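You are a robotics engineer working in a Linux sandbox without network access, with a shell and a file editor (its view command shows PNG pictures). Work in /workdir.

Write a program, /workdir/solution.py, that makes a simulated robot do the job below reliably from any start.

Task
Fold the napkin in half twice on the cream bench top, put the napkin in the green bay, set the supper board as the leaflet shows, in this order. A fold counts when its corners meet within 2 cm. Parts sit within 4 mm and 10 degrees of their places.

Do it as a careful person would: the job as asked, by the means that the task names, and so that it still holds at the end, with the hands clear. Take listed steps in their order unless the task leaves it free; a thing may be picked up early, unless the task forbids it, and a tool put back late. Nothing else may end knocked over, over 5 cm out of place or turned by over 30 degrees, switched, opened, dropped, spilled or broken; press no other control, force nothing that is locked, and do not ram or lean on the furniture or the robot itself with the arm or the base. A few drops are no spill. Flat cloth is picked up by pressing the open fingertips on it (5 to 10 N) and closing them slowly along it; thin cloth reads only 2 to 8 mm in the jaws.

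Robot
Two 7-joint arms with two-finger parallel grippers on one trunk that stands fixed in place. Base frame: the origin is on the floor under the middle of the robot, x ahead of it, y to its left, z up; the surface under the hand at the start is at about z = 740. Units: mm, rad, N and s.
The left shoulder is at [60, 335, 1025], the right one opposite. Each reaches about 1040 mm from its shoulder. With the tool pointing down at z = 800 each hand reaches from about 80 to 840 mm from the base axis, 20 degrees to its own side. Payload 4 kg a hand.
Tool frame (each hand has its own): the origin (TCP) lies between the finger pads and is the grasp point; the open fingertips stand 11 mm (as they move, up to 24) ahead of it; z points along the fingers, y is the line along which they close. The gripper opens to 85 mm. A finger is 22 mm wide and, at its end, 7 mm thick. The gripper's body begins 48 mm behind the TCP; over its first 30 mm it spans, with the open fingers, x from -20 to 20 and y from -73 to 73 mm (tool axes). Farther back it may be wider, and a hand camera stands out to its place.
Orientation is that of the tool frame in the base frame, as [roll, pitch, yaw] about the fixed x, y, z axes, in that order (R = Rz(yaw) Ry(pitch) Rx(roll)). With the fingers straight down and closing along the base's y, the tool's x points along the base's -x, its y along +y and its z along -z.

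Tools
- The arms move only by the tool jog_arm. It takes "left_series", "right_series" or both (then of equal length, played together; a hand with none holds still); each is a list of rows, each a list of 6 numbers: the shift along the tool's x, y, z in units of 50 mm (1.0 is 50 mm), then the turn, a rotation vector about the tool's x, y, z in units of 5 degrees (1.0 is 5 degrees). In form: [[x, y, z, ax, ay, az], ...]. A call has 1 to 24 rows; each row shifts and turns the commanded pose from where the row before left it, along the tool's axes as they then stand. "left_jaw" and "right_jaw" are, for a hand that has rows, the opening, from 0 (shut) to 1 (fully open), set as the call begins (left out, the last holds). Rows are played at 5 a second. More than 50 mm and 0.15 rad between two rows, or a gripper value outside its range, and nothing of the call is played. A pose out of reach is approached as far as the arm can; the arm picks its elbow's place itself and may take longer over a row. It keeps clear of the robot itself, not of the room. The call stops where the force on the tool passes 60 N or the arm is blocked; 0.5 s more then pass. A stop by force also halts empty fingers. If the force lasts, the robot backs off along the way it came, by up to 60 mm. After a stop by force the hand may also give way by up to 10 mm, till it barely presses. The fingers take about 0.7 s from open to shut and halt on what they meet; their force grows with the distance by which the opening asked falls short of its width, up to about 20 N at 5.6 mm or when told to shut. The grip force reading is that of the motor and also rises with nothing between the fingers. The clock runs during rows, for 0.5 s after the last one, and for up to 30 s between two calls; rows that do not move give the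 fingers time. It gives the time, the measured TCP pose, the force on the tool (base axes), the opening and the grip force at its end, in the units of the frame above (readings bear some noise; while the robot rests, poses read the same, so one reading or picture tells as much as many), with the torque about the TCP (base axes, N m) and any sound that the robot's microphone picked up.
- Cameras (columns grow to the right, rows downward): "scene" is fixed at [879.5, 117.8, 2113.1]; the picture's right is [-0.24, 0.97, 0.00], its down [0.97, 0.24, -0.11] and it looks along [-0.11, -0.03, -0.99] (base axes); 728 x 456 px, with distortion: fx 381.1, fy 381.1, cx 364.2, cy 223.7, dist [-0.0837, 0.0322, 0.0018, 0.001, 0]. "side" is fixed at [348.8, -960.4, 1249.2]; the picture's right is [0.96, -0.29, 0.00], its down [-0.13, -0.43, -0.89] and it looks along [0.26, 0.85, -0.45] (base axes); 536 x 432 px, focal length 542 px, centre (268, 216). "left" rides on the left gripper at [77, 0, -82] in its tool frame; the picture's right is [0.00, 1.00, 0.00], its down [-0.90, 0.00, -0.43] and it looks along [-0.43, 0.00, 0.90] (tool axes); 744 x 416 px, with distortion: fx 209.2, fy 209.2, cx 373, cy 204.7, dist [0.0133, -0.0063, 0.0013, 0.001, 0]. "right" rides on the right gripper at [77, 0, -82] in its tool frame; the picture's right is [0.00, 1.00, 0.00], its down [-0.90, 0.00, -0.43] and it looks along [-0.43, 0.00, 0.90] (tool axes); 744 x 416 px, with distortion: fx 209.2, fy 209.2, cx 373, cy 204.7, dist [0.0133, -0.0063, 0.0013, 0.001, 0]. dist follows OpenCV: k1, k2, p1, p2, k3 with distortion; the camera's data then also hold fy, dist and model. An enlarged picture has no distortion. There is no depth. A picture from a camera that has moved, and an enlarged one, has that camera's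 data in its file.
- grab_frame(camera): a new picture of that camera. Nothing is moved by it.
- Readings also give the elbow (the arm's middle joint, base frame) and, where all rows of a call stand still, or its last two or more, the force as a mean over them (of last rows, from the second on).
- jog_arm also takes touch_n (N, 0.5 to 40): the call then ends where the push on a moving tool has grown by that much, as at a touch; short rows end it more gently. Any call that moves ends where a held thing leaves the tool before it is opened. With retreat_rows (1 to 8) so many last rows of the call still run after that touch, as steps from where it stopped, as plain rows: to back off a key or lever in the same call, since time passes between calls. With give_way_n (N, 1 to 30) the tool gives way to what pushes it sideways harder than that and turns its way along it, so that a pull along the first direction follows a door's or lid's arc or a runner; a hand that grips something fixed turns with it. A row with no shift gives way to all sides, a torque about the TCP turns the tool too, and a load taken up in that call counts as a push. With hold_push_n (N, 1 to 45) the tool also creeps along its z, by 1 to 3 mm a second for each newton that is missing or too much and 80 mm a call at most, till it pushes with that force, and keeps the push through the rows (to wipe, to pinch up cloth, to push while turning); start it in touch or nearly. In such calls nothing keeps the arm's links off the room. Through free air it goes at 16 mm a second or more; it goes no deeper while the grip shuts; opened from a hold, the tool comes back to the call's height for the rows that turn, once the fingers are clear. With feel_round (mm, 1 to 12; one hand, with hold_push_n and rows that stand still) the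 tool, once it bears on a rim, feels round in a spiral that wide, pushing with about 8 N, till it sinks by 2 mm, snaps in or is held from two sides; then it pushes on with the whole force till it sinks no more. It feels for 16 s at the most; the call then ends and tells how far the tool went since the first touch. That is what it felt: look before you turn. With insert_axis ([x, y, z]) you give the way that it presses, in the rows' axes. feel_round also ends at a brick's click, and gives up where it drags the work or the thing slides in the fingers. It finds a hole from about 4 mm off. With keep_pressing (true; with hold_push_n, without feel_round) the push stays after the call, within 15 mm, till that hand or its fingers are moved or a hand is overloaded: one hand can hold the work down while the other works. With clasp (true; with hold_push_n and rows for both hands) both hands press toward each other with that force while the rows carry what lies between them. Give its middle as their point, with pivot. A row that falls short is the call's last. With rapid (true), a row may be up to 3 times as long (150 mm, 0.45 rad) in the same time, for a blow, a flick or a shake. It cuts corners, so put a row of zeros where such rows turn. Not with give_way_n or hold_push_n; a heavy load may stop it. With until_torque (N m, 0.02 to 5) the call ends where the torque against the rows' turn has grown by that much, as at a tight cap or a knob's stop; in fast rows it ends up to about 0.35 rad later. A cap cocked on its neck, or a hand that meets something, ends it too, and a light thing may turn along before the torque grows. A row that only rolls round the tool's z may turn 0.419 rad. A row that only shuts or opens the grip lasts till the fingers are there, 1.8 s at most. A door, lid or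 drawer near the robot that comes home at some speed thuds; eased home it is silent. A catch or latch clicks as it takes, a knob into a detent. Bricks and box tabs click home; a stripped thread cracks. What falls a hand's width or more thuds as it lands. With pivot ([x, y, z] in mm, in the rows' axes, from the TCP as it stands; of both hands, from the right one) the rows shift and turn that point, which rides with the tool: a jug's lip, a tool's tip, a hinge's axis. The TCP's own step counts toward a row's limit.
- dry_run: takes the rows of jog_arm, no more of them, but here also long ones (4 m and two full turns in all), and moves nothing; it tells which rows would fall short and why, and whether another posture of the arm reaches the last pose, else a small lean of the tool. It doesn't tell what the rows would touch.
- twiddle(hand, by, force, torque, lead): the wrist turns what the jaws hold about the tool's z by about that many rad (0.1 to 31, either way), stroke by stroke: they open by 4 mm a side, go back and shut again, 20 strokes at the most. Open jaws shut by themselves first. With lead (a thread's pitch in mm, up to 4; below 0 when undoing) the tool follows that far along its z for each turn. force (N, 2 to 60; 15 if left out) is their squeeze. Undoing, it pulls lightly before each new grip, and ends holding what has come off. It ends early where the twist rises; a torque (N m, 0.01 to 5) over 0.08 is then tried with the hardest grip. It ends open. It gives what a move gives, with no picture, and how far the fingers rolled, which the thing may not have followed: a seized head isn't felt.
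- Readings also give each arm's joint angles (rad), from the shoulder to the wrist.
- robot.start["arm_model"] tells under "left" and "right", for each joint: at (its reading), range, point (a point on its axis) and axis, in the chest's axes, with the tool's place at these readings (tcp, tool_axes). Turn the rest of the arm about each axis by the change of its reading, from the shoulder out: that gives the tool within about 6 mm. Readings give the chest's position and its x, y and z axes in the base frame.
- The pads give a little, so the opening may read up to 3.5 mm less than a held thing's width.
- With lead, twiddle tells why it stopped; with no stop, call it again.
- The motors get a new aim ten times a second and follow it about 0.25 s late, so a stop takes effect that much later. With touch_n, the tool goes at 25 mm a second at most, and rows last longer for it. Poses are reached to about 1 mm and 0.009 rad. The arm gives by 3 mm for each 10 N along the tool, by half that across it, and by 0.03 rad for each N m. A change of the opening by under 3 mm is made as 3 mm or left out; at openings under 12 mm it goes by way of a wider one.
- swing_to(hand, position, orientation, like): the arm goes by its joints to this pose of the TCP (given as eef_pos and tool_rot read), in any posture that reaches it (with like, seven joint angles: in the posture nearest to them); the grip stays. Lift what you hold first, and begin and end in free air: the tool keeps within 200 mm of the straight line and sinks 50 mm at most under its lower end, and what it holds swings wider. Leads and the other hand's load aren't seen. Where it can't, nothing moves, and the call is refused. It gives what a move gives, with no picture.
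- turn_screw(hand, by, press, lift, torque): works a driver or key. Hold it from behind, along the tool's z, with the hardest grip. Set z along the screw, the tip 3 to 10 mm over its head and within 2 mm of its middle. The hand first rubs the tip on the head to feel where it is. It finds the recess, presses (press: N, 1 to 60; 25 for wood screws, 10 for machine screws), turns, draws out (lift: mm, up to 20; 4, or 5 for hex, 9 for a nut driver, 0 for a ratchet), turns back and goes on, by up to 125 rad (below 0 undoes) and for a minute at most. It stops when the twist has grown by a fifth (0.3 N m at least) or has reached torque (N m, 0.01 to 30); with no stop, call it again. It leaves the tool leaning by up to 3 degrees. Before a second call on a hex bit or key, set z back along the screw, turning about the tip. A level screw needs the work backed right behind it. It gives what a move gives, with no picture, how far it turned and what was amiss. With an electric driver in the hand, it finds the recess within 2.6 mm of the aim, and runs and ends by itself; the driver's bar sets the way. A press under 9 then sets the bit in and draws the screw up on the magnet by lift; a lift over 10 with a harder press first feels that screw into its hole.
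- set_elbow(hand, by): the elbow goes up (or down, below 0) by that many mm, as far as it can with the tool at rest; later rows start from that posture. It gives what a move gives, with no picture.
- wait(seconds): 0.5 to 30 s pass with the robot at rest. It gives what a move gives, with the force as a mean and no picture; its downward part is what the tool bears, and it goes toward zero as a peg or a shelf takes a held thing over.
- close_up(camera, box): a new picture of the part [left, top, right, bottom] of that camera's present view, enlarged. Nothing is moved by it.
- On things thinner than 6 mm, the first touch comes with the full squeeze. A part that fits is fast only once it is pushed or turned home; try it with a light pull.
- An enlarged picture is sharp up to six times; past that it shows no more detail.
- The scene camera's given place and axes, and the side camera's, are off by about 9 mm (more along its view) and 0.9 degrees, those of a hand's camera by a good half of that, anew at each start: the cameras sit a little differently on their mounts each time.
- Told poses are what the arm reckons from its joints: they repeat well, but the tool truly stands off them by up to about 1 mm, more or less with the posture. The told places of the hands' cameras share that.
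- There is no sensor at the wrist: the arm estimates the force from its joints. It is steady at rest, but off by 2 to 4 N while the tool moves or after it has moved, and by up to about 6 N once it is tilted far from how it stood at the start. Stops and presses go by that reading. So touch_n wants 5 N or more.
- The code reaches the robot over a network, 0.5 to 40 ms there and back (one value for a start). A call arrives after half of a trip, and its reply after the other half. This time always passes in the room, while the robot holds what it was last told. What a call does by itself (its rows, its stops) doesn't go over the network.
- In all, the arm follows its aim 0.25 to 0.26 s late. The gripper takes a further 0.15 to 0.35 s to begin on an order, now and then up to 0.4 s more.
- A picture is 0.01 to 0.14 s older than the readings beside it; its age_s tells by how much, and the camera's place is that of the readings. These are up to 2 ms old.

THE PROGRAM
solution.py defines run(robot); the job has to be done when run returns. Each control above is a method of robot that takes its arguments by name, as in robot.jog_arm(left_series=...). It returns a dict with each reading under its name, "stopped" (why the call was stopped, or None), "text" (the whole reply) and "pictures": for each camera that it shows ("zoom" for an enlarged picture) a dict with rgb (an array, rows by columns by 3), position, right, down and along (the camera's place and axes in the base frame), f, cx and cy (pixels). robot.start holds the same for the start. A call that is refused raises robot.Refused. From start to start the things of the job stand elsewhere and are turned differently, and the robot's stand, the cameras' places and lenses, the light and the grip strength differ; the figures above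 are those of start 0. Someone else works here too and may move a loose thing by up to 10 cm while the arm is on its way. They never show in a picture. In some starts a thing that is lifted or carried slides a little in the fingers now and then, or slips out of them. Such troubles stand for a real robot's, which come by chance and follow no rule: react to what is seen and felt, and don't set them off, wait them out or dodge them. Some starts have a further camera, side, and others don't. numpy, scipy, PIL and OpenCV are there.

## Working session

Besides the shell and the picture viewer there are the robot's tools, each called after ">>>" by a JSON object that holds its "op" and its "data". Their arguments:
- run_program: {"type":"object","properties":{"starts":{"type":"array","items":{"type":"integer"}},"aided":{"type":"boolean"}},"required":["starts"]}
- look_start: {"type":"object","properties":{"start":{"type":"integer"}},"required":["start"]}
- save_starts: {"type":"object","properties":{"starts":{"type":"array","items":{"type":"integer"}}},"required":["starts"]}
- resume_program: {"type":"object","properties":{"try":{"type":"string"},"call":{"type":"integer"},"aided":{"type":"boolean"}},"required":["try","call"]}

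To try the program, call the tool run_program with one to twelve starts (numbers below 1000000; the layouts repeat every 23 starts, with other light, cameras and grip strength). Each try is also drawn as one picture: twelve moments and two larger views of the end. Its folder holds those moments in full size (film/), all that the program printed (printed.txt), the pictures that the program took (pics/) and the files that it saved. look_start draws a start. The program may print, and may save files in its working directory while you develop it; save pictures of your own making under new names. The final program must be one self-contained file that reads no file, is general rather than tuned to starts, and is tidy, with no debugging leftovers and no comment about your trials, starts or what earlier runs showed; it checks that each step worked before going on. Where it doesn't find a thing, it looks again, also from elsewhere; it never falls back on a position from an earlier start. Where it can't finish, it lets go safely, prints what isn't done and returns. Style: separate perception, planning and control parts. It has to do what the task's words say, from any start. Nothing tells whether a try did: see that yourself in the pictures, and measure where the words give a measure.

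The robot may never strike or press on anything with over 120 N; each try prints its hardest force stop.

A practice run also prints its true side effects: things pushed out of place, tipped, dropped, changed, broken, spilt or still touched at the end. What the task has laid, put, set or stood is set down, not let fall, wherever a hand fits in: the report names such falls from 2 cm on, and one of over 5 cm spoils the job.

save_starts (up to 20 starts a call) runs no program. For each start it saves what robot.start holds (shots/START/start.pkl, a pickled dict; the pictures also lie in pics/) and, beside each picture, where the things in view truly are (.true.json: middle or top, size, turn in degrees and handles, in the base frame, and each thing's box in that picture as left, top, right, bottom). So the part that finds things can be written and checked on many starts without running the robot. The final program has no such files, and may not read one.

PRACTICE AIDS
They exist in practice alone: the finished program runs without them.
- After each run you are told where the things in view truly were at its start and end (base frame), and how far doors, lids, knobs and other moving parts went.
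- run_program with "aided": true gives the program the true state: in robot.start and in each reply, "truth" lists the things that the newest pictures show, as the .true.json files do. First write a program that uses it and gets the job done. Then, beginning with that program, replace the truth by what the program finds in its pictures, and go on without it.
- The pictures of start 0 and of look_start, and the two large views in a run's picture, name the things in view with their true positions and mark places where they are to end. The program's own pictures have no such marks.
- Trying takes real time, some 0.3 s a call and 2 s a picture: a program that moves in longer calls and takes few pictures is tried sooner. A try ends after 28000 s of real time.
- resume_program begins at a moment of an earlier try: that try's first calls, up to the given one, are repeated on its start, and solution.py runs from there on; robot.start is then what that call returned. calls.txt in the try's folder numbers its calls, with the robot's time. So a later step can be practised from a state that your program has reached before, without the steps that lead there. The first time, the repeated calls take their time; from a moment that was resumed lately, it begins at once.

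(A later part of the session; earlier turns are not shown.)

>>> {"op": "run_program", "data": {"starts": [124,125,126,127,128,129,130,131,132,133,134,135]}}

```text
start 124: the program ran to its end; ended at 827 s after 618 calls; force stops 0; side effects: none; picture: runs/118_start124/film.png
truly, at the start (base frame, mm): napkin middle [692.0, 393.0, 757.0], its own corners [[718.0, 434.0, 741.0], [776.0, 372.0, 752.0], [712.0, 326.0, 741.0], [578.0, 474.0, 741.0]], 32% lying open; cream bench top top [840.0, 130.0, 740.0], turned -90.0 degrees; green bay top [730.0, 60.0, 752.0], turned -90.0 degrees; milk bottle middle [576.0, -398.0, 786.0], turned -138.0 degrees; candle holder middle [544.0, 67.0, 757.0], turned -37.0 degrees; clementine middle [568.0, -17.0, 760.0], turned -148.0 degrees; mince pie middle [576.0, -121.0, 751.0], turned 172.0 degrees; mince pie middle [695.0, -391.0, 751.0], turned -126.0 degrees; candle middle [843.0, -342.0, 766.0], turned 44.0 degrees; candle ring middle [605.0, 215.0, 744.0], turned 100.0 degrees; carrot middle [681.0, -294.0, 749.0], turned 10.0 degrees; candle rest middle [555.0, -290.0, 748.0], turned -90.0 degrees; supper board middle [730.0, -40.0, 753.0], turned -90.0 degrees
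truly, at the end (base frame, mm): napkin middle [724.0, 68.0, 754.0], its own corners [[644.0, 138.0, 753.0], [647.0, 141.0, 759.0], [648.0, 144.0, 753.0], [649.0, 144.0, 754.0]], 27% lying open; cream bench top top [840.0, 130.0, 740.0], turned -90.0 degrees; green bay top [730.0, 60.0, 752.0], turned -90.0 degrees; milk bottle middle [798.0, -89.0, 798.0], turned -116.0 degrees; candle holder middle [798.0, -199.0, 769.0], turned -95.0 degrees; clementine middle [765.0, -145.0, 772.0], turned -150.0 degrees; mince pie middle [718.0, -91.0, 763.0], turned -88.0 degrees; mince pie middle [719.0, -200.0, 763.0], turned -92.0 degrees; candle middle [798.0, -198.0, 796.0], turned 56.0 degrees; candle ring middle [797.0, -199.0, 790.0], turned 91.0 degrees; carrot middle [652.0, -145.0, 761.0], turned -90.0 degrees

start 125: the program ran to its end; ended at 797 s after 542 calls; force stops 0; side effects: none; picture: runs/118_start125/film.png
truly, at the start (base frame, mm): napkin middle [674.0, 239.0, 755.0], its own corners [[711.0, 274.0, 741.0], [757.0, 208.0, 752.0], [683.0, 139.0, 741.0], [564.0, 319.0, 741.0]], 35% lying open; cream bench top top [840.0, 30.0, 740.0], turned -90.0 degrees; green bay top [762.0, -252.0, 752.0], turned 93.0 degrees; milk bottle middle [644.0, -483.0, 786.0], turned -134.0 degrees; candle holder middle [562.0, -15.0, 757.0], turned -120.0 degrees; clementine middle [575.0, -113.0, 760.0], turned -84.0 degrees; mince pie middle [586.0, -213.0, 751.0], turned -72.0 degrees; mince pie middle [574.0, -307.0, 751.0], turned -66.0 degrees; candle middle [839.0, -455.0, 766.0], turned 6.0 degrees; candle ring middle [534.0, 66.0, 744.0], turned 114.0 degrees; carrot middle [667.0, -416.0, 749.0], turned -1.0 degrees; candle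 rest middle [555.0, -390.0, 748.0], turned -90.0 degrees; supper board middle [756.0, -152.0, 753.0], turned 93.0 degrees
truly, at the end (base frame, mm): napkin middle [755.0, -244.0, 754.0], its own corners [[674.0, -176.0, 755.0], [676.0, -176.0, 758.0], [676.0, -171.0, 753.0], [674.0, -172.0, 754.0]], 26% lying open; cream bench top top [840.0, 30.0, 740.0], turned -90.0 degrees; green bay top [762.0, -252.0, 752.0], turned 93.0 degrees; milk bottle middle [685.0, -106.0, 798.0], turned -97.0 degrees; candle holder middle [679.0, 4.0, 769.0], turned -110.0 degrees; clementine middle [715.0, -49.0, 772.0], turned -87.0 degrees; mince pie middle [765.0, -101.0, 763.0], turned -124.0 degrees; mince pie middle [758.0, 8.0, 763.0], turned -51.0 degrees; candle middle [680.0, 4.0, 796.0], turned 38.0 degrees; candle ring middle [680.0, 4.0, 790.0], turned 95.0 degrees; carrot middle [830.0, -43.0, 761.0], turned 95.0 degrees

start 126: the program ran to its end; ended at 778 s after 529 calls; force stops 0; side effects: none; picture: runs/118_start126/film.png
truly, at the start (base frame, mm): napkin middle [694.0, 276.0, 755.0], its own corners [[724.0, 315.0, 741.0], [779.0, 255.0, 745.0], [718.0, 152.0, 743.0], [599.0, 364.0, 741.0]], 33% lying open; cream bench top top [840.0, 30.0, 740.0], turned -90.0 degrees; green bay top [730.0, -40.0, 752.0], turned -90.0 degrees; milk bottle middle [604.0, -476.0, 786.0], turned 127.0 degrees; candle holder middle [582.0, -57.0, 757.0], turned 175.0 degrees; clementine middle [544.0, -134.0, 760.0], turned -94.0 degrees; mince pie middle [569.0, -215.0, 751.0], turned 65.0 degrees; mince pie middle [552.0, -315.0, 751.0], turned 88.0 degrees; candle middle [772.0, -388.0, 766.0], turned 94.0 degrees; candle ring middle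 [560.0, 22.0, 744.0], turned 45.0 degrees; carrot middle [710.0, -460.0, 749.0], turned 9.0 degrees; candle rest middle [555.0, -390.0, 748.0], turned -90.0 degrees; supper board middle [730.0, -140.0, 753.0], turned -90.0 degrees
truly, at the end (base frame, mm): napkin middle [724.0, -47.0, 754.0], its own corners [[653.0, -125.0, 755.0], [650.0, -122.0, 758.0], [648.0, -124.0, 753.0], [647.0, -123.0, 754.0]], 27% lying open; cream bench top top [840.0, 30.0, 740.0], turned -90.0 degrees; green bay top [730.0, -40.0, 752.0], turned -90.0 degrees; milk bottle middle [798.0, -190.0, 798.0], turned 150.0 degrees; candle holder middle [798.0, -301.0, 769.0], turned 138.0 degrees; clementine middle [765.0, -245.0, 772.0], turned -112.0 degrees; mince pie middle [718.0, -300.0, 763.0], turned 54.0 degrees; mince pie middle [719.0, -190.0, 763.0], turned -161.0 degrees; candle middle [797.0, -301.0, 796.0], turned 104.0 degrees; candle ring middle [797.0, -302.0, 790.0], turned 27.0 degrees; carrot middle [652.0, -244.0, 761.0], turned -90.0 degrees

start 127: the program ran to its end; ended at 784 s after 534 calls; force stops 0; side effects: none; picture: runs/118_start127/film.png
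truly, at the start (base frame, mm): napkin middle [661.0, 313.0, 756.0], its own corners [[699.0, 333.0, 741.0], [721.0, 259.0, 745.0], [661.0, 201.0, 741.0], [578.0, 415.0, 741.0]], 32% lying open; cream bench top top [840.0, 30.0, 740.0], turned -90.0 degrees; green bay top [730.0, -40.0, 752.0], turned -90.0 degrees; milk bottle middle [887.0, -368.0, 786.0], turned 152.0 degrees; candle holder middle [542.0, -38.0, 757.0], turned 69.0 degrees; clementine middle [566.0, -192.0, 760.0], turned -112.0 degrees; mince pie middle [614.0, -462.0, 751.0], turned 16.0 degrees; mince pie middle [557.0, -276.0, 751.0], turned -27.0 degrees; candle middle [800.0, -379.0, 766.0], turned -31.0 degrees; candle ring middle [537.0, 49.0, 744.0], turned 36.0 degrees; carrot middle [656.0, -388.0, 749.0], turned 1.0 degrees; candle rest middle [555.0, -390.0, 748.0], turned -90.0 degrees; supper board middle [730.0, -140.0, 753.0], turned -90.0 degrees
truly, at the end (base frame, mm): napkin middle [724.0, -33.0, 754.0], its own corners [[646.0, 40.0, 753.0], [648.0, 40.0, 759.0], [649.0, 45.0, 753.0], [649.0, 44.0, 754.0]], 27% lying open; cream bench top top [840.0, 30.0, 740.0], turned -90.0 degrees; green bay top [730.0, -40.0, 752.0], turned -90.0 degrees; milk bottle middle [798.0, -190.0, 798.0], turned 164.0 degrees; candle holder middle [797.0, -301.0, 769.0], turned 27.0 degrees; clementine middle [765.0, -246.0, 772.0], turned -125.0 degrees; mince pie middle [717.0, -191.0, 763.0], turned -18.0 degrees; mince pie middle [718.0, -300.0, 763.0], turned -17.0 degrees; candle middle [798.0, -301.0, 796.0], turned -20.0 degrees; candle ring middle [797.0, -301.0, 790.0], turned 32.0 degrees; carrot middle [651.0, -246.0, 761.0], turned -89.0 degrees

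start 128: the program ran to its end; ended at 774 s after 530 calls; force stops 0; side effects: none; picture: runs/118_start128/film.png
truly, at the start (base frame, mm): napkin middle [662.0, 179.0, 755.0], its own corners [[688.0, 211.0, 741.0], [744.0, 184.0, 755.0], [686.0, 71.0, 741.0], [555.0, 270.0, 741.0]], 36% lying open; cream bench top top [840.0, -20.0, 740.0], turned -90.0 degrees; green bay top [730.0, -90.0, 752.0], turned -90.0 degrees; milk bottle middle [762.0, -494.0, 786.0], turned 173.0 degrees; candle holder middle [526.0, -106.0, 757.0], turned 55.0 degrees; clementine middle [568.0, -190.0, 760.0], turned 46.0 degrees; mince pie middle [555.0, -358.0, 751.0], turned 1.0 degrees; mince pie middle [650.0, -544.0, 751.0], turned 27.0 degrees; candle middle [574.0, -266.0, 766.0], turned 143.0 degrees; candle ring middle [516.0, 31.0, 744.0], turned 169.0 degrees; carrot middle [649.0, -446.0, 749.0], turned -3.0 degrees; candle rest middle [555.0, -440.0, 748.0], turned -90.0 degrees; supper board middle [730.0, -190.0, 753.0], turned -90.0 degrees
truly, at the end (base frame, mm): napkin middle [724.0, -96.0, 754.0], its own corners [[652.0, -173.0, 760.0], [654.0, -173.0, 761.0], [643.0, -170.0, 754.0], [645.0, -171.0, 755.0]], 27% lying open; cream bench top top [840.0, -20.0, 740.0], turned -90.0 degrees; green bay top [730.0, -90.0, 752.0], turned -90.0 degrees; milk bottle middle [798.0, -241.0, 798.0], turned -169.0 degrees; candle holder middle [798.0, -350.0, 769.0], turned 19.0 degrees; clementine middle [765.0, -295.0, 772.0], turned 15.0 degrees; mince pie middle [717.0, -350.0, 763.0], turned -18.0 degrees; mince pie middle [718.0, -239.0, 763.0], turned -18.0 degrees; candle middle [799.0, -349.0, 796.0], turned 136.0 degrees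; candle ring middle [799.0, -350.0, 790.0], turned 147.0 degrees; carrot middle [652.0, -295.0, 761.0], turned -90.0 degrees; candle rest middle [555.0, -440.0, 748.0], turned -90.0 degrees

start 129: the program ran to its end; ended at 775 s after 544 calls; force stops 0; side effects: none; picture: runs/118_start129/film.png
truly, at the start (base frame, mm): napkin middle [694.0, 251.0, 756.0], its own corners [[720.0, 286.0, 741.0], [774.0, 223.0, 747.0], [716.0, 141.0, 741.0], [591.0, 336.0, 741.0]], 36% lying open; cream bench top top [840.0, 30.0, 740.0], turned -90.0 degrees; green bay top [730.0, -40.0, 752.0], turned -90.0 degrees; milk bottle middle [871.0, -485.0, 786.0], turned -128.0 degrees; candle holder middle [554.0, -31.0, 757.0], turned -26.0 degrees; clementine middle [560.0, -184.0, 760.0], turned -33.0 degrees; mince pie middle [750.0, -488.0, 751.0], turned 84.0 degrees; mince pie middle [547.0, -307.0, 751.0], turned 68.0 degrees; candle middle [859.0, -392.0, 766.0], turned 101.0 degrees; candle ring middle [519.0, 95.0, 744.0], turned -33.0 degrees; carrot middle [756.0, -383.0, 749.0], turned -1.0 degrees; candle rest middle [555.0, -390.0, 748.0], turned -90.0 degrees; supper board middle [730.0, -140.0, 753.0], turned -90.0 degrees
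truly, at the end (base frame, mm): napkin middle [722.0, -44.0, 754.0], its own corners [[654.0, -124.0, 754.0], [652.0, -122.0, 758.0], [648.0, -123.0, 753.0], [647.0, -123.0, 754.0]], 26% lying open; cream bench top top [840.0, 30.0, 740.0], turned -90.0 degrees; green bay top [730.0, -40.0, 752.0], turned -90.0 degrees; milk bottle middle [799.0, -189.0, 798.0], turned -104.0 degrees; candle holder middle [797.0, -300.0, 769.0], turned -67.0 degrees; clementine middle [765.0, -245.0, 772.0], turned -87.0 degrees; mince pie middle [717.0, -300.0, 763.0], turned 126.0 degrees; mince pie middle [718.0, -190.0, 763.0], turned -18.0 degrees; candle middle [797.0, -301.0, 796.0], turned 106.0 degrees; candle ring middle [797.0, -301.0, 790.0], turned -89.0 degrees; carrot middle [651.0, -245.0, 761.0], turned -90.0 degrees

start 130: the program ran to its end; ended at 888 s after 612 calls; force stops 0; side effects: none; picture: runs/118_start130/film.png
truly, at the start (base frame, mm): napkin middle [678.0, 380.0, 755.0], its own corners [[689.0, 426.0, 741.0], [766.0, 390.0, 741.0], [739.0, 265.0, 741.0], [550.0, 437.0, 741.0]], 35% lying open; cream bench top top [840.0, 130.0, 740.0], turned -90.0 degrees; green bay top [739.0, -119.0, 752.0], turned 85.0 degrees; milk bottle middle [865.0, -383.0, 786.0], turned -39.0 degrees; candle holder middle [581.0, 87.0, 757.0], turned -80.0 degrees; clementine middle [540.0, -89.0, 760.0], turned -168.0 degrees; mince pie middle [696.0, -371.0, 751.0], turned 137.0 degrees; mince pie middle [575.0, -176.0, 751.0], turned -79.0 degrees; candle middle [511.0, -29.0, 766.0], turned -147.0 degrees; candle ring middle [562.0, 232.0, 744.0], turned -71.0 degrees; carrot middle [727.0, -264.0, 749.0], turned 0.0 degrees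; candle rest middle [555.0, -290.0, 748.0], turned -90.0 degrees; supper board middle [748.0, -19.0, 753.0], turned 85.0 degrees
truly, at the end (base frame, mm): napkin middle [734.0, -112.0, 754.0], its own corners [[662.0, -34.0, 756.0], [665.0, -31.0, 757.0], [664.0, -29.0, 753.0], [665.0, -27.0, 754.0]], 26% lying open; cream bench top top [840.0, 130.0, 740.0], turned -90.0 degrees; green bay top [739.0, -119.0, 752.0], turned 85.0 degrees; milk bottle middle [685.0, 37.0, 798.0], turned -1.0 degrees; candle holder middle [694.0, 148.0, 769.0], turned -78.0 degrees; clementine middle [722.0, 89.0, 772.0], turned -148.0 degrees; mince pie middle [765.0, 30.0, 763.0], turned -130.0 degrees; mince pie middle [774.0, 139.0, 763.0], turned -59.0 degrees; candle middle [695.0, 148.0, 796.0], turned -129.0 degrees; candle ring middle [695.0, 149.0, 790.0], turned -97.0 degrees; carrot middle [835.0, 79.0, 762.0], turned 85.0 degrees

start 131: the program ran to its end; ended at 830 s after 613 calls; force stops 0; side effects: none; picture: runs/118_start131/film.png
truly, at the start (base frame, mm): napkin middle [653.0, 305.0, 755.0], its own corners [[686.0, 340.0, 740.0], [725.0, 260.0, 745.0], [661.0, 202.0, 741.0], [544.0, 399.0, 741.0]], 34% lying open; cream bench top top [840.0, 30.0, 740.0], turned -90.0 degrees; green bay top [730.0, -40.0, 752.0], turned -90.0 degrees; milk bottle middle [809.0, -423.0, 786.0], turned -115.0 degrees; candle holder middle [572.0, 5.0, 757.0], turned 126.0 degrees; clementine middle [555.0, -91.0, 760.0], turned -69.0 degrees; mince pie middle [566.0, -188.0, 751.0], turned 15.0 degrees; mince pie middle [564.0, -297.0, 751.0], turned -47.0 degrees; candle middle [573.0, -398.0, 766.0], turned 118.0 degrees; candle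 ring middle [577.0, 83.0, 744.0], turned 88.0 degrees; carrot middle [697.0, -406.0, 749.0], turned 31.0 degrees; candle rest middle [597.0, -418.0, 748.0], turned -116.0 degrees; supper board middle [730.0, -140.0, 753.0], turned -90.0 degrees
truly, at the end (base frame, mm): napkin middle [723.0, -47.0, 754.0], its own corners [[651.0, -125.0, 755.0], [648.0, -121.0, 760.0], [648.0, -125.0, 753.0], [647.0, -125.0, 754.0]], 26% lying open; cream bench top top [840.0, 30.0, 740.0], turned -90.0 degrees; green bay top [730.0, -40.0, 752.0], turned -90.0 degrees; milk bottle middle [798.0, -190.0, 798.0], turned -97.0 degrees; candle holder middle [798.0, -300.0, 769.0], turned 78.0 degrees; clementine middle [765.0, -245.0, 772.0], turned -87.0 degrees; mince pie middle [718.0, -190.0, 763.0], turned -90.0 degrees; mince pie middle [717.0, -299.0, 763.0], turned -18.0 degrees; candle middle [798.0, -300.0, 796.0], turned 129.0 degrees; candle ring middle [798.0, -299.0, 790.0], turned 31.0 degrees; carrot middle [653.0, -244.0, 761.0], turned -90.0 degrees

start 132: the program ran to its end; ended at 782 s after 551 calls; force stops 0; side effects: none; picture: runs/118_start132/film.png
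truly, at the start (base frame, mm): napkin middle [644.0, 260.0, 755.0], its own corners [[670.0, 288.0, 741.0], [725.0, 228.0, 747.0], [664.0, 151.0, 741.0], [547.0, 359.0, 741.0]], 33% lying open; cream bench top top [840.0, -20.0, 740.0], turned -90.0 degrees; green bay top [730.0, -90.0, 752.0], turned -90.0 degrees; milk bottle middle [884.0, -475.0, 786.0], turned -41.0 degrees; candle holder middle [565.0, -53.0, 757.0], turned -102.0 degrees; clementine middle [572.0, 39.0, 760.0], turned -131.0 degrees; mince pie middle [616.0, -540.0, 751.0], turned 102.0 degrees; mince pie middle [782.0, -507.0, 751.0], turned 149.0 degrees; candle middle [552.0, -322.0, 766.0], turned -117.0 degrees; candle ring middle [542.0, -196.0, 744.0], turned -119.0 degrees; carrot middle [662.0, -458.0, 749.0], turned 9.0 degrees; candle rest middle [555.0, -440.0, 748.0], turned -90.0 degrees; supper board middle [730.0, -190.0, 753.0], turned -90.0 degrees
truly, at the end (base frame, mm): napkin middle [723.0, -97.0, 754.0], its own corners [[652.0, -174.0, 754.0], [648.0, -171.0, 756.0], [645.0, -173.0, 753.0], [646.0, -174.0, 753.0]], 26% lying open; cream bench top top [840.0, -20.0, 740.0], turned -90.0 degrees; green bay top [730.0, -90.0, 752.0], turned -90.0 degrees; milk bottle middle [799.0, -240.0, 798.0], turned -35.0 degrees; candle holder middle [797.0, -350.0, 769.0], turned -152.0 degrees; clementine middle [765.0, -295.0, 772.0], turned -162.0 degrees; mince pie middle [717.0, -350.0, 763.0], turned 126.0 degrees; mince pie middle [718.0, -239.0, 763.0], turned 126.0 degrees; candle middle [797.0, -350.0, 796.0], turned -119.0 degrees; candle ring middle [796.0, -351.0, 790.0], turned -149.0 degrees; carrot middle [652.0, -295.0, 761.0], turned -90.0 degrees; candle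 rest middle [555.0, -440.0, 748.0], turned -90.0 degrees

start 133: the program ran to its end; ended at 814 s after 550 calls; force stops 0; side effects: none; picture: runs/118_start133/film.png
truly, at the start (base frame, mm): napkin middle [682.0, 228.0, 756.0], its own corners [[714.0, 276.0, 741.0], [754.0, 191.0, 743.0], [693.0, 154.0, 741.0], [586.0, 336.0, 741.0]], 33% lying open; cream bench top top [840.0, -70.0, 740.0], turned -90.0 degrees; green bay top [730.0, -140.0, 752.0], turned -90.0 degrees; milk bottle middle [878.0, -549.0, 786.0], turned 5.0 degrees; candle holder middle [545.0, -153.0, 757.0], turned 11.0 degrees; clementine middle [553.0, -233.0, 760.0], turned -90.0 degrees; mince pie middle [537.0, -352.0, 751.0], turned -63.0 degrees; mince pie middle [782.0, -513.0, 751.0], turned 120.0 degrees; candle middle [610.0, -549.0, 766.0], turned -123.0 degrees; candle ring middle [545.0, 40.0, 744.0], turned 165.0 degrees; carrot middle [656.0, -494.0, 749.0], turned 1.0 degrees; candle rest middle [555.0, -490.0, 748.0], turned -90.0 degrees; supper board middle [730.0, -240.0, 753.0], turned -90.0 degrees
truly, at the end (base frame, mm): napkin middle [724.0, -147.0, 754.0], its own corners [[654.0, -225.0, 755.0], [650.0, -223.0, 757.0], [648.0, -224.0, 753.0], [649.0, -224.0, 754.0]], 26% lying open; cream bench top top [840.0, -70.0, 740.0], turned -90.0 degrees; green bay top [730.0, -140.0, 752.0], turned -90.0 degrees; milk bottle middle [798.0, -290.0, 798.0], turned 23.0 degrees; candle holder middle [797.0, -400.0, 769.0], turned -26.0 degrees; clementine middle [765.0, -344.0, 772.0], turned -43.0 degrees; mince pie middle [717.0, -400.0, 763.0], turned -90.0 degrees; mince pie middle [718.0, -290.0, 763.0], turned 54.0 degrees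; candle middle [797.0, -400.0, 796.0], turned -106.0 degrees; candle ring middle [797.0, -400.0, 790.0], turned 148.0 degrees; carrot middle [652.0, -345.0, 761.0], turned -90.0 degrees; candle rest middle [555.0, -490.0, 748.0], turned -90.0 degrees

start 134: the program ran to its end; ended at 755 s after 540 calls; force stops 0; side effects: none; picture: runs/118_start134/film.png
truly, at the start (base frame, mm): napkin middle [673.0, -253.0, 755.0], its own corners [[712.0, -270.0, 741.0], [672.0, -336.0, 744.0], [583.0, -326.0, 741.0], [705.0, -116.0, 743.0]], 33% lying open; cream bench top top [615.0, -573.0, 740.0], turned -135.0 degrees; green bay top [488.0, -544.0, 752.0], turned -135.0 degrees; milk bottle middle [234.0, -914.0, 786.0], turned 90.0 degrees; candle holder middle [387.0, -405.0, 757.0], turned -137.0 degrees; clementine middle [301.0, -497.0, 760.0], turned -101.0 degrees; mince pie middle [96.0, -780.0, 751.0], turned -143.0 degrees; mince pie middle [205.0, -598.0, 751.0], turned -124.0 degrees; candle middle [335.0, -950.0, 766.0], turned -99.0 degrees; candle ring middle [519.0, -333.0, 744.0], turned 3.0 degrees; carrot middle [244.0, -809.0, 749.0], turned -32.0 degrees; candle rest middle [117.0, -668.0, 748.0], turned -135.0 degrees; supper board middle [417.0, -615.0, 753.0], turned -135.0 degrees
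truly, at the end (base frame, mm): napkin middle [489.0, -536.0, 754.0], its own corners [[487.0, -429.0, 755.0], [488.0, -427.0, 753.0], [489.0, -432.0, 757.0], [492.0, -431.0, 756.0]], 27% lying open; cream bench top top [615.0, -573.0, 740.0], turned -135.0 degrees; green bay top [488.0, -544.0, 752.0], turned -135.0 degrees; milk bottle middle [430.0, -700.0, 798.0], turned 117.0 degrees; candle holder middle [352.0, -776.0, 769.0], turned 177.0 degrees; clementine middle [368.0, -713.0, 773.0], turned -114.0 degrees; mince pie middle [295.0, -720.0, 763.0], turned -135.0 degrees; mince pie middle [374.0, -642.0, 763.0], turned -136.0 degrees; candle middle [351.0, -775.0, 796.0], turned -54.0 degrees; candle ring middle [351.0, -775.0, 790.0], turned -76.0 degrees; carrot middle [289.0, -633.0, 761.0], turned -135.0 degrees; supper board middle [417.0, -615.0, 753.0], turned -135.0 degrees; candle rest middle [117.0, -668.0, 748.0], turned -135.0 degrees

start 135: the program ran to its end; ended at 782 s after 561 calls; force stops 0; side effects: none; picture: runs/118_start135/film.png
truly, at the start (base frame, mm): napkin middle [271.0, 755.0, 755.0], its own corners [[268.0, 787.0, 741.0], [343.0, 790.0, 741.0], [352.0, 726.0, 741.0], [134.0, 715.0, 741.0]], 34% lying open; cream bench top top [538.0, 650.0, 740.0], turned -45.0 degrees; green bay top [509.0, 523.0, 752.0], turned -45.0 degrees; milk bottle middle [853.0, 280.0, 786.0], turned -74.0 degrees; candle holder middle [394.0, 418.0, 757.0], turned -51.0 degrees; clementine middle [457.0, 303.0, 760.0], turned -57.0 degrees; mince pie middle [801.0, 138.0, 751.0], turned -145.0 degrees; mince pie middle [539.0, 239.0, 751.0], turned -28.0 degrees; candle middle [716.0, 117.0, 766.0], turned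 134.0 degrees; candle ring middle [382.0, 347.0, 744.0], turned -43.0 degrees; carrot middle [766.0, 202.0, 749.0], turned 48.0 degrees; supper board middle [580.0, 452.0, 753.0], turned -45.0 degrees; candle rest middle [633.0, 152.0, 748.0], turned -45.0 degrees; leaflet middle [850.0, 572.0, 873.0], turned -46.0 degrees
truly, at the end (base frame, mm): napkin middle [499.0, 526.0, 755.0], its own corners [[391.0, 520.0, 756.0], [395.0, 521.0, 757.0], [391.0, 524.0, 754.0], [390.0, 523.0, 755.0]], 26% lying open; cream bench top top [538.0, 650.0, 740.0], turned -45.0 degrees; green bay top [509.0, 523.0, 752.0], turned -45.0 degrees; milk bottle middle [663.0, 466.0, 798.0], turned -52.0 degrees; candle holder middle [740.0, 387.0, 769.0], turned -61.0 degrees; clementine middle [679.0, 403.0, 772.0], turned -42.0 degrees; mince pie middle [606.0, 408.0, 763.0], turned 171.0 degrees; mince pie middle [685.0, 331.0, 763.0], turned -46.0 degrees; candle middle [739.0, 387.0, 796.0], turned 177.0 degrees; candle ring middle [739.0, 388.0, 790.0], turned -43.0 degrees; carrot middle [599.0, 324.0, 761.0], turned -45.0 degrees
```

```bash
cd /workdir; cat runs/118_start1*/printed.txt | head; sed -n 95,378p src/8_job_board.py
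```

```text
    step: Step
    plan: Transfer
    shape: Kind
    pose: Pose
    seen: Pose


class Setter:
    """Sets the loose parts on the board."""

    def __init__(self, place):
        self.place, self.rig = place, place.rig
        self.loose, self.phantoms = [], []
        self.seated = {}    # the part that each finished step has set
        self.free_spot = None

    def world(self, without=None):
        parts = [part for part in (*self.loose, *self.seated.values()) if part is not without]
        return Surroundings(self.place.bench, self.place.board, parts)

    def follow_board(self, hand, step, empty=False):
        """Keeps up with the board, and with what stands on it, near a step's seat. An empty hand may go and search for it."""
        place, before = self.place, self.place.board
        if not place.follow_board(hand, step.pose(before).p) and empty:
            back = self.rig.pose(hand)
            place.relocate_board(hand)
            self.rig.travel(hand, back)
            self.rig.pause([hand])
        if norm(step.pose(place.board).p - step.pose(before).p) > 2:
            for part in self.seated.values():
                part.pose = place.board @ before.inverse() @ part.pose

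    def add_loose(self, part):
        self.loose = [old for old in self.loose if not same_spot(old, part)] + [part]

    def note(self, view):
        """Brings the list of loose parts up to date with a view."""
        for part in find_parts(view, self.place.board):
            on_bench = np.all(np.abs(self.place.bench.into(part.pose.p)[:2]) < np.array(BENCH_SIZE) / 2 + 10)
            doubtful = part.support < 0.45 and any(same_spot(part, ghost) for ghost in self.phantoms)
            if on_bench and not doubtful and not any(same_spot(part, done) for done in self.seated.values()):
                self.add_loose(part)

    def survey(self, wanted):
        """Looks over the bench from one place after another till the wanted kinds are found."""
        board, bench = self.place.board, self.place.bench
        middle = bench.into(board.p)
        spots = ((-120, 70), (-40, -240), (-150, -120), (-100, 260), (80, -280), (0, 0), (-150, -330), (60, 300))
        for x, y in spots:
            spot = bench.out(middle + [x, y, 0])
            hand = min(HANDS, key=lambda name: norm(spot - self.rig.arms[name].shoulder)
                       + 150 * (name != self.place.near))
            self.rig.rest(other(hand))
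            self.note(self.rig.view_from_above(hand, spot, 400, 230))
            if all(sum(part.kind is kind for part in self.loose) >= wanted.count(kind) for kind in wanted):
                return

    def seat_pose(self, step):
        """Where a part belongs; one that goes on another follows that one's place."""
        pose = step.pose(self.place.board)
        if step.stacked:
            pose.p[:2] = self.seated[LEAFLET[LEAFLET.index(step) - 1]].pose.p[:2]
        return pose

    def next_stop(self, step, part):
        """The step itself; but a part that may lie askew on the board is first stood on the bench."""
        board = self.place.board
        if (self.free_spot is None or not floor_height(board, part.pose.p)
                or norm(part.pose.p - step.pose(board).p) < 2.0 or part.pose.p[2] > TOP + DECK + RIM):
            return step
        return Step(step.kind, tuple(board.into(self.free_spot.p)), play=0, turn=self.free_spot.yaw - board.yaw)

    def sight(self, hand, part):
        """A close look at a resting part. Returns it as it lies, or None if it isn't there."""
        view = self.rig.look(hand, surround(part, 17))
        return with_star_turn(view, track_part(view, part, resting_motions(part.kind)))

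    def approach(self, step):
        """Brings a hand over the part, as it lies when the hand gets there.

        Returns the part, the step that it takes next, and the plan for that.
        """
        rig, kind = self.rig, step.kind
        for _ in range(8):
            if not any(part.kind is kind for part in self.loose):
                self.survey([kind])
            part = max((part for part in self.loose if part.kind is kind),
                       key=lambda part: part.support, default=None)
            if part is None:
                break
            plan = plan_transfer(rig.arms, self.world(part), part, self.seat_pose(self.next_stop(step, part)))
            rig.rest(other(plan.hand))
            rig.travel(plan.hand, plan.grasp(part).raised(HOVER), opening=kind.grip_width + SPARE)
            rig.pause([plan.hand])
            self.loose.remove(part)
            self.note(rig.look(plan.hand, part.pose.p + lathe(((150, 0),), 8)))
            close = self.sight(plan.hand, part)
            DBG("  approach", kind.name, plan.hand, close and (close.pose.p - part.pose.p, round(close.support, 2)))
            if close is not None:
                self.add_loose(close)
                stop, arm = self.next_stop(step, close), {plan.hand: rig.arms[plan.hand]}
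                return close, stop, plan_transfer(arm, self.world(close), close, self.seat_pose(stop))
            self.phantoms.append(part)
        raise Failure(f"the {kind.name} was not found")

    def pick(self, step):
        """Takes hold of a part. Returns the hold, or None if that failed."""
        rig, kind = self.rig, step.kind
        part, stop, plan = self.approach(step)
        hand = plan.hand
        rig.travel(hand, plan.grasp(part).raised(HOVER), clear=0)
        rig.move(hand, plan.grasp(part).raised(kind.height - kind.grip_height + 10), step=30)
        rig.pause([hand])
        seen, hold = self.sight(hand, part), None
        if seen is not None and norm(seen.pose.p - part.pose.p) < 3:
            grasp = plan.grasp(part).moved((seen.pose.p - part.pose.p) / 2)
            rig.touch(hand, grasp, 2, step=4)
            if norm(rig.pose(hand).p - grasp.p) < 4:
                for opening in closing_steps(kind):
                    rig.grip([hand], opening)
                hold = self.measure_hold(stop, plan, part)
        if hold is None:
            DBG("  pick failed", seen and seen.pose.p - part.pose.p, rig.width(hand), rig.pose(hand).p - plan.grasp(part).p)
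            self.let_go(hand, kind)
            return None
        self.loose.remove(part)
        if not floor_height(self.place.board, part.pose.p):
            self.free_spot = part.pose
        return hold

    def measure_hold(self, step, plan, part):
        """How a part that still rests on its surface sits between the closed fingers."""
        rig, hand, kind = self.rig, plan.hand, part.kind
        tool = rig.pose(hand)
        if kind is not PIE and abs(rig.width(hand) + 1 - kind.grip_width) > 4:
            return None
        pose = Pose(part.pose.p, spin(plan.pick_yaw))
        shape = squeezed(kind, tool.R[:, 1] @ pose.R, rig.width(hand))
        view = rig.look(hand, surround(part, 12))
        rested = track_part(view, Part(shape, pose), resting_motions(kind))
        DBG("  hold", rig.width(hand), rig.reading[hand + "_grasp_force"], rested and (tool.R.T @ (rested.pose.p - pose.p), round(rested.support, 2)))
        if rested is None:
            return None
        seen = fit_outlines(view, shape, rested.pose, sliding_motions(kind, tool))
        return Hold(step, plan, shape, tool.inverse() @ rested.pose, tool.inverse() @ seen.pose)

    def still_held(self, hold):
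        """Looks at the part in the hand, and takes in how far it has slid."""
        rig, hand, kind = self.rig, hold.plan.hand, hold.step.kind
        rig.pause([hand])
        if kind is not PIE and rig.width(hand) < closing_steps(kind)[-1] + 3:
            DBG("  lost", rig.width(hand), (rig.pose(hand) @ hold.pose).p)
            return False
        tool = rig.pose(hand)
        before = Part(hold.shape, tool @ hold.seen)
        view = rig.look(hand, surround(before, 16))
        motions = sliding_motions(kind, tool)
        now = track_part(view, before, motions)
        if now is None:
            DBG("  lost or unseen", rig.width(hand), (rig.pose(hand) @ hold.pose).p)
            return kind is not PIE
        still = fit_outlines(view, hold.shape, before.pose, motions[1:2], (1.5, 1.0))
        slide = tool.inverse() @ now.pose @ hold.seen.inverse()
        DBG("  held", rig.width(hand), slide.out(hold.seen.p) - hold.seen.p, np.degrees(rotvec(slide.R))[1].round(1), round(now.support, 2), round(still.support, 2), TRUE(kind, tool @ hold.pose, tool))
        if still.support < (0.85 if kind is CARROT else 0.7) * now.support:
            hold.pose, hold.seen = slide @ hold.pose, slide @ hold.seen
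        return True

    def let_go(self, hand, kind):
        """Eases off, so that the fingers drag nothing as they open, and draws back."""
        rig = self.rig
        rig.move(hand, rig.pose(hand).raised(1.5))
        if kind is CARROT:      # its slot leaves the fingers no room to open
            rig.grip([hand], rig.width(hand) + 4.3)
            across = rig.pose(hand).R[:, 1]
            rig.move(hand, rig.pose(hand).moved(14 * unit(UP - across[2] * across)), step=4)
        rig.grip([hand], kind.grip_width + SPARE)
        rig.move(hand, rig.pose(hand).raised(HOVER), step=20)
        rig.pause([hand])

    def target(self, hold):
        """The tool's pose with the held part in its seat; a little short of it if the part will roll off a lower finger."""
        seat = self.seat_pose(hold.step)
        tool = Pose(seat.p, spin(seat.yaw + hold.plan.seat_turn)) @ hold.pose.inverse()
        across = tool.R[:, 1]
        return tool.moved(-np.clip(12 * across[2], -2.8, 2.8) * flat(across)) if hold.step.kind is CARROT else tool

    def carry(self, hold):
        """Takes a part, as low as is clear, to just over its seat. Returns whether it is still held."""
        rig, hand, step = self.rig, hold.plan.hand, hold.step
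        rig.move(hand, rig.pose(hand).raised(10), step=5)
        for _ in range(4):
            if not self.still_held(hold):
                return False
            start, end = rig.pose(hand), self.target(hold).raised(step.sink + 14)
            load = np.vstack([gripper_points(step.kind.grip_width), hold.pose.out(footprint(step.kind))])
            way = plan_carry(rig.arms[hand], self.world(), [start, *rig.way(hand, end)], load)
            DBG("  lift", [round(pose.out(load)[:, 2].min() - TOP) for pose in way[::2]])
            if not rig.move(hand, *way, step=30):
                break
        return self.still_held(hold)

    def lower(self, hold):
        """Lowers a part into its seat, trying a little to each side if it meets the rim."""
        rig, hand, step = self.rig, hold.plan.hand, hold.step
        for x, y in ((0, 0), (0, 0), (1, 0), (-1, 0), (0, 1), (0, -1), (2, 0), (-2, 0), (0, 0)):
            if (x, y) == (0, 0):
                rig.move(hand, self.target(hold).raised(step.sink + 14), step=10)
                if not self.still_held(hold):
                    return
                if step in LEAFLET:
                    self.follow_board(hand, step)
            target = self.target(hold)
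            target = target.moved(step.play * flat(target.R @ [x, y, 0]))
            tips = target.out(gripper_points(step.kind.grip_width))[:, 2].min() - TOP
            depth = min(5.0, tips - 0.6 - (DECK + RIM) * (step in LEAFLET))     # the fingers stay over the rims
            rig.settle(hand, target.raised(step.sink + 4), step=12)
            rig.touch(hand, target.raised(-depth), depth + 2, step=1.5 if step.sink < 10 else 2.5)
            DBG("  gap", (x, y), round(depth, 1), rig.pose(hand).p - target.p, rig.reading[hand + "_ft_force"])
            if rig.pose(hand).p[2] - target.p[2] < max(2.8, step.sink / 3) or not step.play:
                return
            rig.move(hand, rig.pose(hand).raised(3))
        rig.touch(hand, self.target(hold), 0)

    def is_seated(self, step, part, near, degrees):
        seat = step.pose(self.place.board)
        turn = wrap(part.pose.yaw - seat.yaw, step.kind.period) if step.kind.period else 0.0
        DBG("  seated", seat.into(part.pose.p), round(np.degrees(turn)), round(part.support, 2))
        return norm(part.pose.p - seat.p) < max(near, 3.5 * step.stacked) and abs(turn) < np.radians(degrees)

    def put(self, hold, step):
        """Carries a held part to where it goes next and sets it down. Returns it as it then lies, if it is there."""
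        hand = hold.plan.hand
        arrived = self.carry(hold)
        if arrived:
            self.lower(hold)
        last_seen = self.rig.pose(hand) @ hold.pose
        self.let_go(hand, step.kind)
        if arrived and hold.step is step:
            self.follow_board(hand, step, empty=True)
        part = self.sight(hand, Part(step.kind, self.seat_pose(hold.step)))
        DBG(step.kind.name, self.rig.reading["time"], part is not None)
        height = floor_height(self.place.board, last_seen.p)
        self.add_loose(part or Part(step.kind, Pose.level(last_seen.p, last_seen.yaw, height), 2.0))
        return part

    def set_part(self, step):
        part = None
        for attempt in range(9):
            hold = self.pick(step)
            if hold is not None:
                part = self.put(hold, step)
            if part is not None and self.is_seated(step, part, 3.1 + 0.12 * attempt, 7):
                self.loose = [old for old in self.loose if not same_spot(old, part)]
                self.seated[step] = part
                return
        raise Failure(f"the {step.kind.name} could not be set in its place")

    def inspect(self):
        """Looks the board over from several sides, and gives up as loose the parts that none shows in their seats."""
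        rig, hand = self.rig, self.place.near
        doubted = [step for step in LEAFLET if step.kind not in (HOLDER, CANDLE)]     # the ring vouches for these
        rig.rest(other(hand))
        for turn, lean in ((0, 0.3), (0.9, 0.15), (-0.9, 0.15)):
            if doubted:
                rig.view_from_above(hand, self.place.board.out([105, 0, DECK]), 290, 130, turn, lean)
                self.follow_board(hand, LEAFLET[0], empty=True)
                seen = [self.sight(hand, self.seated[step]) for step in doubted]
                doubted = [step for step, part in zip(doubted, seen) if part is None or not self.is_seated(step, part, 3.7, 9)]
                DBG("INSPECT", [step.kind.name for step in doubted])
        for step in doubted:
            self.add_loose(self.seated.pop(step))

    def set_board(self):
        for _ in range(3):
            for step in LEAFLET:
                if step not in self.seated:
                    self.set_part(step)
            self.inspect()
            if len(self.seated) == len(LEAFLET):
                return
        raise Failure("a part does not stay in its place")
```

```bash
cd /workdir && sed -n 138,233p src/5_planning.py; for d in $(ls -d runs/09[2-6]_start* runs/11[1-7]_start*); do s=${d##*start}; l=$((s%23)); if [ -f $d/log.txt ]; then r=$(grep -A1 "^carrot" $d/log.txt | grep seated | sed 's/  seated //' | awk '{printf "%s ; ", $0}'); [ -n "$r" ] && echo "${d#runs/} L$l $(grep 'approach carrot' $d/log.txt | head -1 | awk '{print $3}') $r" ; fi; done | grep -v "^09[2345]" | sort -k2,2V | cut -c1-200
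```

```text
def grip_on(kind, side, lean, roll=0.0):
    """The tool's pose in a part's frame when it holds that part."""
    axes = tool_axes(side, lean, roll)
    tip = tip_length(kind.grip_width)
    contact = np.array([-np.clip(20 * np.sin(lean), -5, 5), 0, tip - 4])
    if kind is CARROT:
        pose = Pose(np.array([-4.0, 0, 9.6]) - axes @ contact, axes)
    else:
        pose = Pose(-axes @ contact, axes)
    lowest = pose.out(gripper_points(kind.grip_width + SPARE * (kind is CARROT))[:12])[:, 2].min()
    if kind is CARROT:
        return pose.raised(np.clip(1.5 - lowest, -2, 2))
    return pose.raised(kind.grip_height - lowest)


@dataclass
class Transfer:
    """How a part is taken to its seat: by which hand and grip, and how it is turned at each end."""
    kind: Kind
    hand: str
    grip: Pose
    pick_yaw: float
    seat_turn: float

    def grasp(self, part):
        return Pose(part.pose.p, spin(self.pick_yaw)) @ self.grip


def plan_transfer(arms, world, part, seat):
    """The plainest way to take a part to its seat that is within reach and clear of other things."""
    kind = part.kind
    points = gripper_points(kind.grip_width + SPARE)
    if kind is CARROT:
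        grips = [(side, lean, roll) for side in (0, np.pi) for lean in np.radians(np.arange(-30, 41, 10))
                 for roll in np.radians(np.arange(-30, 31, 5))]
    else:
        grips = [(0, lean, 0) for lean in np.radians(np.arange(0, 41, 4))]

    def rate(arm, grip, spot, yaw):
        tool = Pose(spot, spin(yaw)) @ grip
        off = wrap(tool.yaw - arm.outward(spot))
        if abs(off) > 2.4 or not arm.reaches(tool, tool.raised(70)):
            return np.inf
        return 0.12 * off ** 2 + world.cost(tool.out(points))

    best, best_cost = None, np.inf
    for side, lean, roll in sorted(grips, key=lambda grip: abs(grip[1]) + 3 * abs(grip[2])):
        effort = abs(lean) + 3 * abs(roll)
        if effort > best_cost:
            break
        grip = grip_on(kind, side, lean, roll)
        for hand, arm in arms.items():
            turns = [0.0] if kind is CARROT else np.radians(np.arange(0, 360, 6))
            picks = [rate(arm, grip, part.pose.p, part.pose.yaw + turn) for turn in turns]
            places = [rate(arm, grip, seat.p, seat.yaw + turn) for turn in turns]
            costs = effort + np.add.outer(picks, places)
            if kind.period:
                costs[np.abs(wrap(np.subtract.outer(turns, turns), kind.period)) > 0.01] = np.inf
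            pick, place = np.unravel_index(np.argmin(costs), costs.shape)
            if costs[pick, place] < best_cost:
                best_cost = costs[pick, place]
                best = Transfer(kind, hand, grip, part.pose.yaw + turns[pick], turns[place])
    if best is None:
        raise Failure(f"the {kind.name} is out of reach")
    return best


def plan_carry(arm, world, turning, load):
    """The tool's poses that take a load from the first to the last of the `turning` poses, with their turns.

    The way goes round or over what stands between, as low as may be, since the load may slip out.
    """
    start, end = turning[0], turning[-1]
    floor = start.p[2] + TOP + 18 - start.out(load)[:, 2].min()
    options = []
    for via in [(start.p + end.p) / 2] + [end.p + reach * toward(turn * np.pi / 6) for reach in (120, 220) for turn in range(12)]:
        corners = np.array([flat(start.p), flat(via), flat(end.p)])
        ends = np.r_[0, np.cumsum(np.linalg.norm(np.diff(corners, axis=0), axis=1))]
        shares = np.linspace(0, 1, int(ends[-1] / 20) + len(turning))
        poses = []
        for share in shares:
            index, rest = divmod(min(share, 1 - 1e-9) * (len(turning) - 1), 1)
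            point = [np.interp(share * ends[-1], ends, axis) for axis in corners.T]
            poses.append(Pose(point + floor * UP, turning[int(index)].blend(turning[int(index) + 1], rest).R))
        lifts = np.array([world.lift(pose.out(load)) for pose in poses])
        lifts[-1] = max(lifts[-1], end.p[2] - floor)
        lifts = (lifts - np.maximum(np.abs(shares - shares[:, None]) * ends[-1] - 20, 0)).max(1)
        poses = [pose.raised(lift) for pose, lift in zip(poses, lifts)]
        brink = np.abs(world.bench.into([pose.p for pose in poses])[:, :2]) - np.divide(BENCH_SIZE, 2) + 50
        trouble = (np.maximum(brink, 0).sum(1) + [max(0.0, arm.stretch(pose) - REACH) for pose in poses]
                   + [100 * world.cost(pose.out(load)) for pose in poses])
        options.append((ends[-1] * np.mean(12 + lifts + 4 * trouble), poses + [end]))
    return min(options, key=price)[1]


114_start276 L0 right [-0.6 -0.5  0. ] 1 0.92 ; 
117_start345 L0 right [0.1 0.5 0. ] 0 0.97 ; 
096_start1 L1 left [ 0.7 -2.   0. ] 1 0.83 ; [ 0.3 -2.7  0. ] 0 0.87 ; [ 0.8 -2.   0. ] 1 0.98 ; [149.   29.2 -12. ] 86 1.0 ; [ 0.5 -0.5  0. ] 0 0.82 ; 
111_start208 L1 left [1.4 1.8 0. ] -1 0.98 ; 
111_start231 L1 left [150.1  32.4 -12. ] 85 1.0 ; [0.9 0.4 0. ] 0 0.73 ; 
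117_start346 L1 left [-0.6 -0.1  0. ] 1 0.95 ; 
117_start369 L1 left [1.7 0.5 0. ] 0 0.97 ; 
117_start392 L1 left [0.9 2.4 0. ] -1 0.88 ; 
113_start255 L2 right [ 0.7 -0.2  0. ] 0 1.0 ; 
111_start210 L3 right [-0.1 -0.   0. ] 0 1.0 ; 
114_start279 L3 right [ 0.7 -0.3  0. ] 1 0.98 ; 
111_start211 L4 right [0.  0.1 0. ] 0 1.0 ; 
114_start280 L4 right [ 0.5 -0.9  0. ] 1 0.98 ; 
111_start212 L5 right [-0.3 -0.4  0. ] 0 0.97 ; 
111_start235 L5 right [ 0.1 -0.5  0. ] 0 0.9 ; 
114_start281 L5 right [ 0.7 -0.6  0. ] 0 0.98 ; 
117_start350 L5 right [-0.2  0.3  0. ] 0 0.98 ; 
113_start259 L6 right [-0.6 -1.   0. ] 0 1.0 ; 
113_start260 L7 right [-0.2 -0.2  0. ] 0 1.0 ; 
113_start261 L8 right [ 0.9 -0.3  0. ] 0 0.87 ; 
113_start262 L9 right [-0.4 -0.5  0. ] 0 0.77 ; 
096_start33 L10 right [-0.5 -4.   0. ] 1 0.92 ; [-360.1  186.   -12. ] -93 0.82 ; [-0.8  1.2  0. ] 0 0.77 ; [-360.   187.4  -12. ] -93 0.87 ; [-358.9  187.4  -12. ] -93 1.0 ; [-1.5 -1.4  0. ] 0 0.83 ;
096_start56 L10 right [-0.3  1.4  0. ] 0 0.75 ; [-0.1 -2.8  0. ] 1 0.9 ; [0.9 1.9 0. ] 0 0.75 ; [0.6 1.5 0. ] 0 0.73 ; 
111_start217 L10 right [-1.  -1.6  0. ] 2 0.92 ; 
114_start286 L10 right [ 1.4 -3.5  0. ] 2 0.92 ; [-360.8  183.7  -12. ] -94 0.9 ; [0.7 1.  0. ] 0 0.9 ; 
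113_start264 L11 right [-0.5  0.1  0. ] 0 0.98 ; 
117_start356 L11 right [1.2 0.1 0. ] 1 0.93 ; 
113_start265 L12 right [0.5 0.2 0. ] 0 1.0 ; 
114_start289 L13 right [-0.5 -0.5  0. ] 0 0.95 ; 
113_start267 L14 right [-1.1 -0.8  0. ] 0 0.98 ; 
113_start268 L15 right [ 0.  -3.6  0. ] 2 0.85 ; [-349.4   81.4  -12. ] -86 0.77 ; [ 0.6 -3.2  0. ] 3 0.75 ; 
117_start360 L15 right [-0.1 -3.6  0. ] 2 0.82 ; [-348.4   78.8  -12. ] -85 0.77 ; [ 0.  -4.2  0. ] 1 0.75 ; [-348.4   79.8  -12. ] -85 0.8 ; [ 0.8 -3.4  0. ] 2 0.85 ; 
113_start269 L16 right [-0.3 -0.2  0. ] 0 0.9 ; 
113_start270 L17 right [-0.2 -0.6  0. ] 0 0.87 ; 
113_start271 L18 right [ 0.  -1.2  0. ] 1 0.93 ; 
111_start226 L19 right [-1.3 -0.8  0. ] 0 1.0 ; 
114_start295 L19 right [0.2 0.2 0. ] 1 0.75 ; 
117_start364 L19 right [-0.2 -1.   0. ] 0 1.0 ; 
111_start250 L20 left [-0.5 -2.1  0. ] 1 0.97 ; 
114_start296 L20 left [0.7 0.7 0. ] 0 0.98 ; 
117_start365 L20 left [-0.1 -0.7  0. ] 1 1.0 ; 
117_start388 L20 left [0.3 0.8 0. ] 0 0.92 ; 
117_start366 L21 right [-1.5  0.1  0. ] -1 0.83 ; 
117_start389 L21 right [1.  0.2 0. ] 0 0.78 ; 
114_start298 L22 right [ 0.3 -0.8  0. ] 1 0.82 ; 
```

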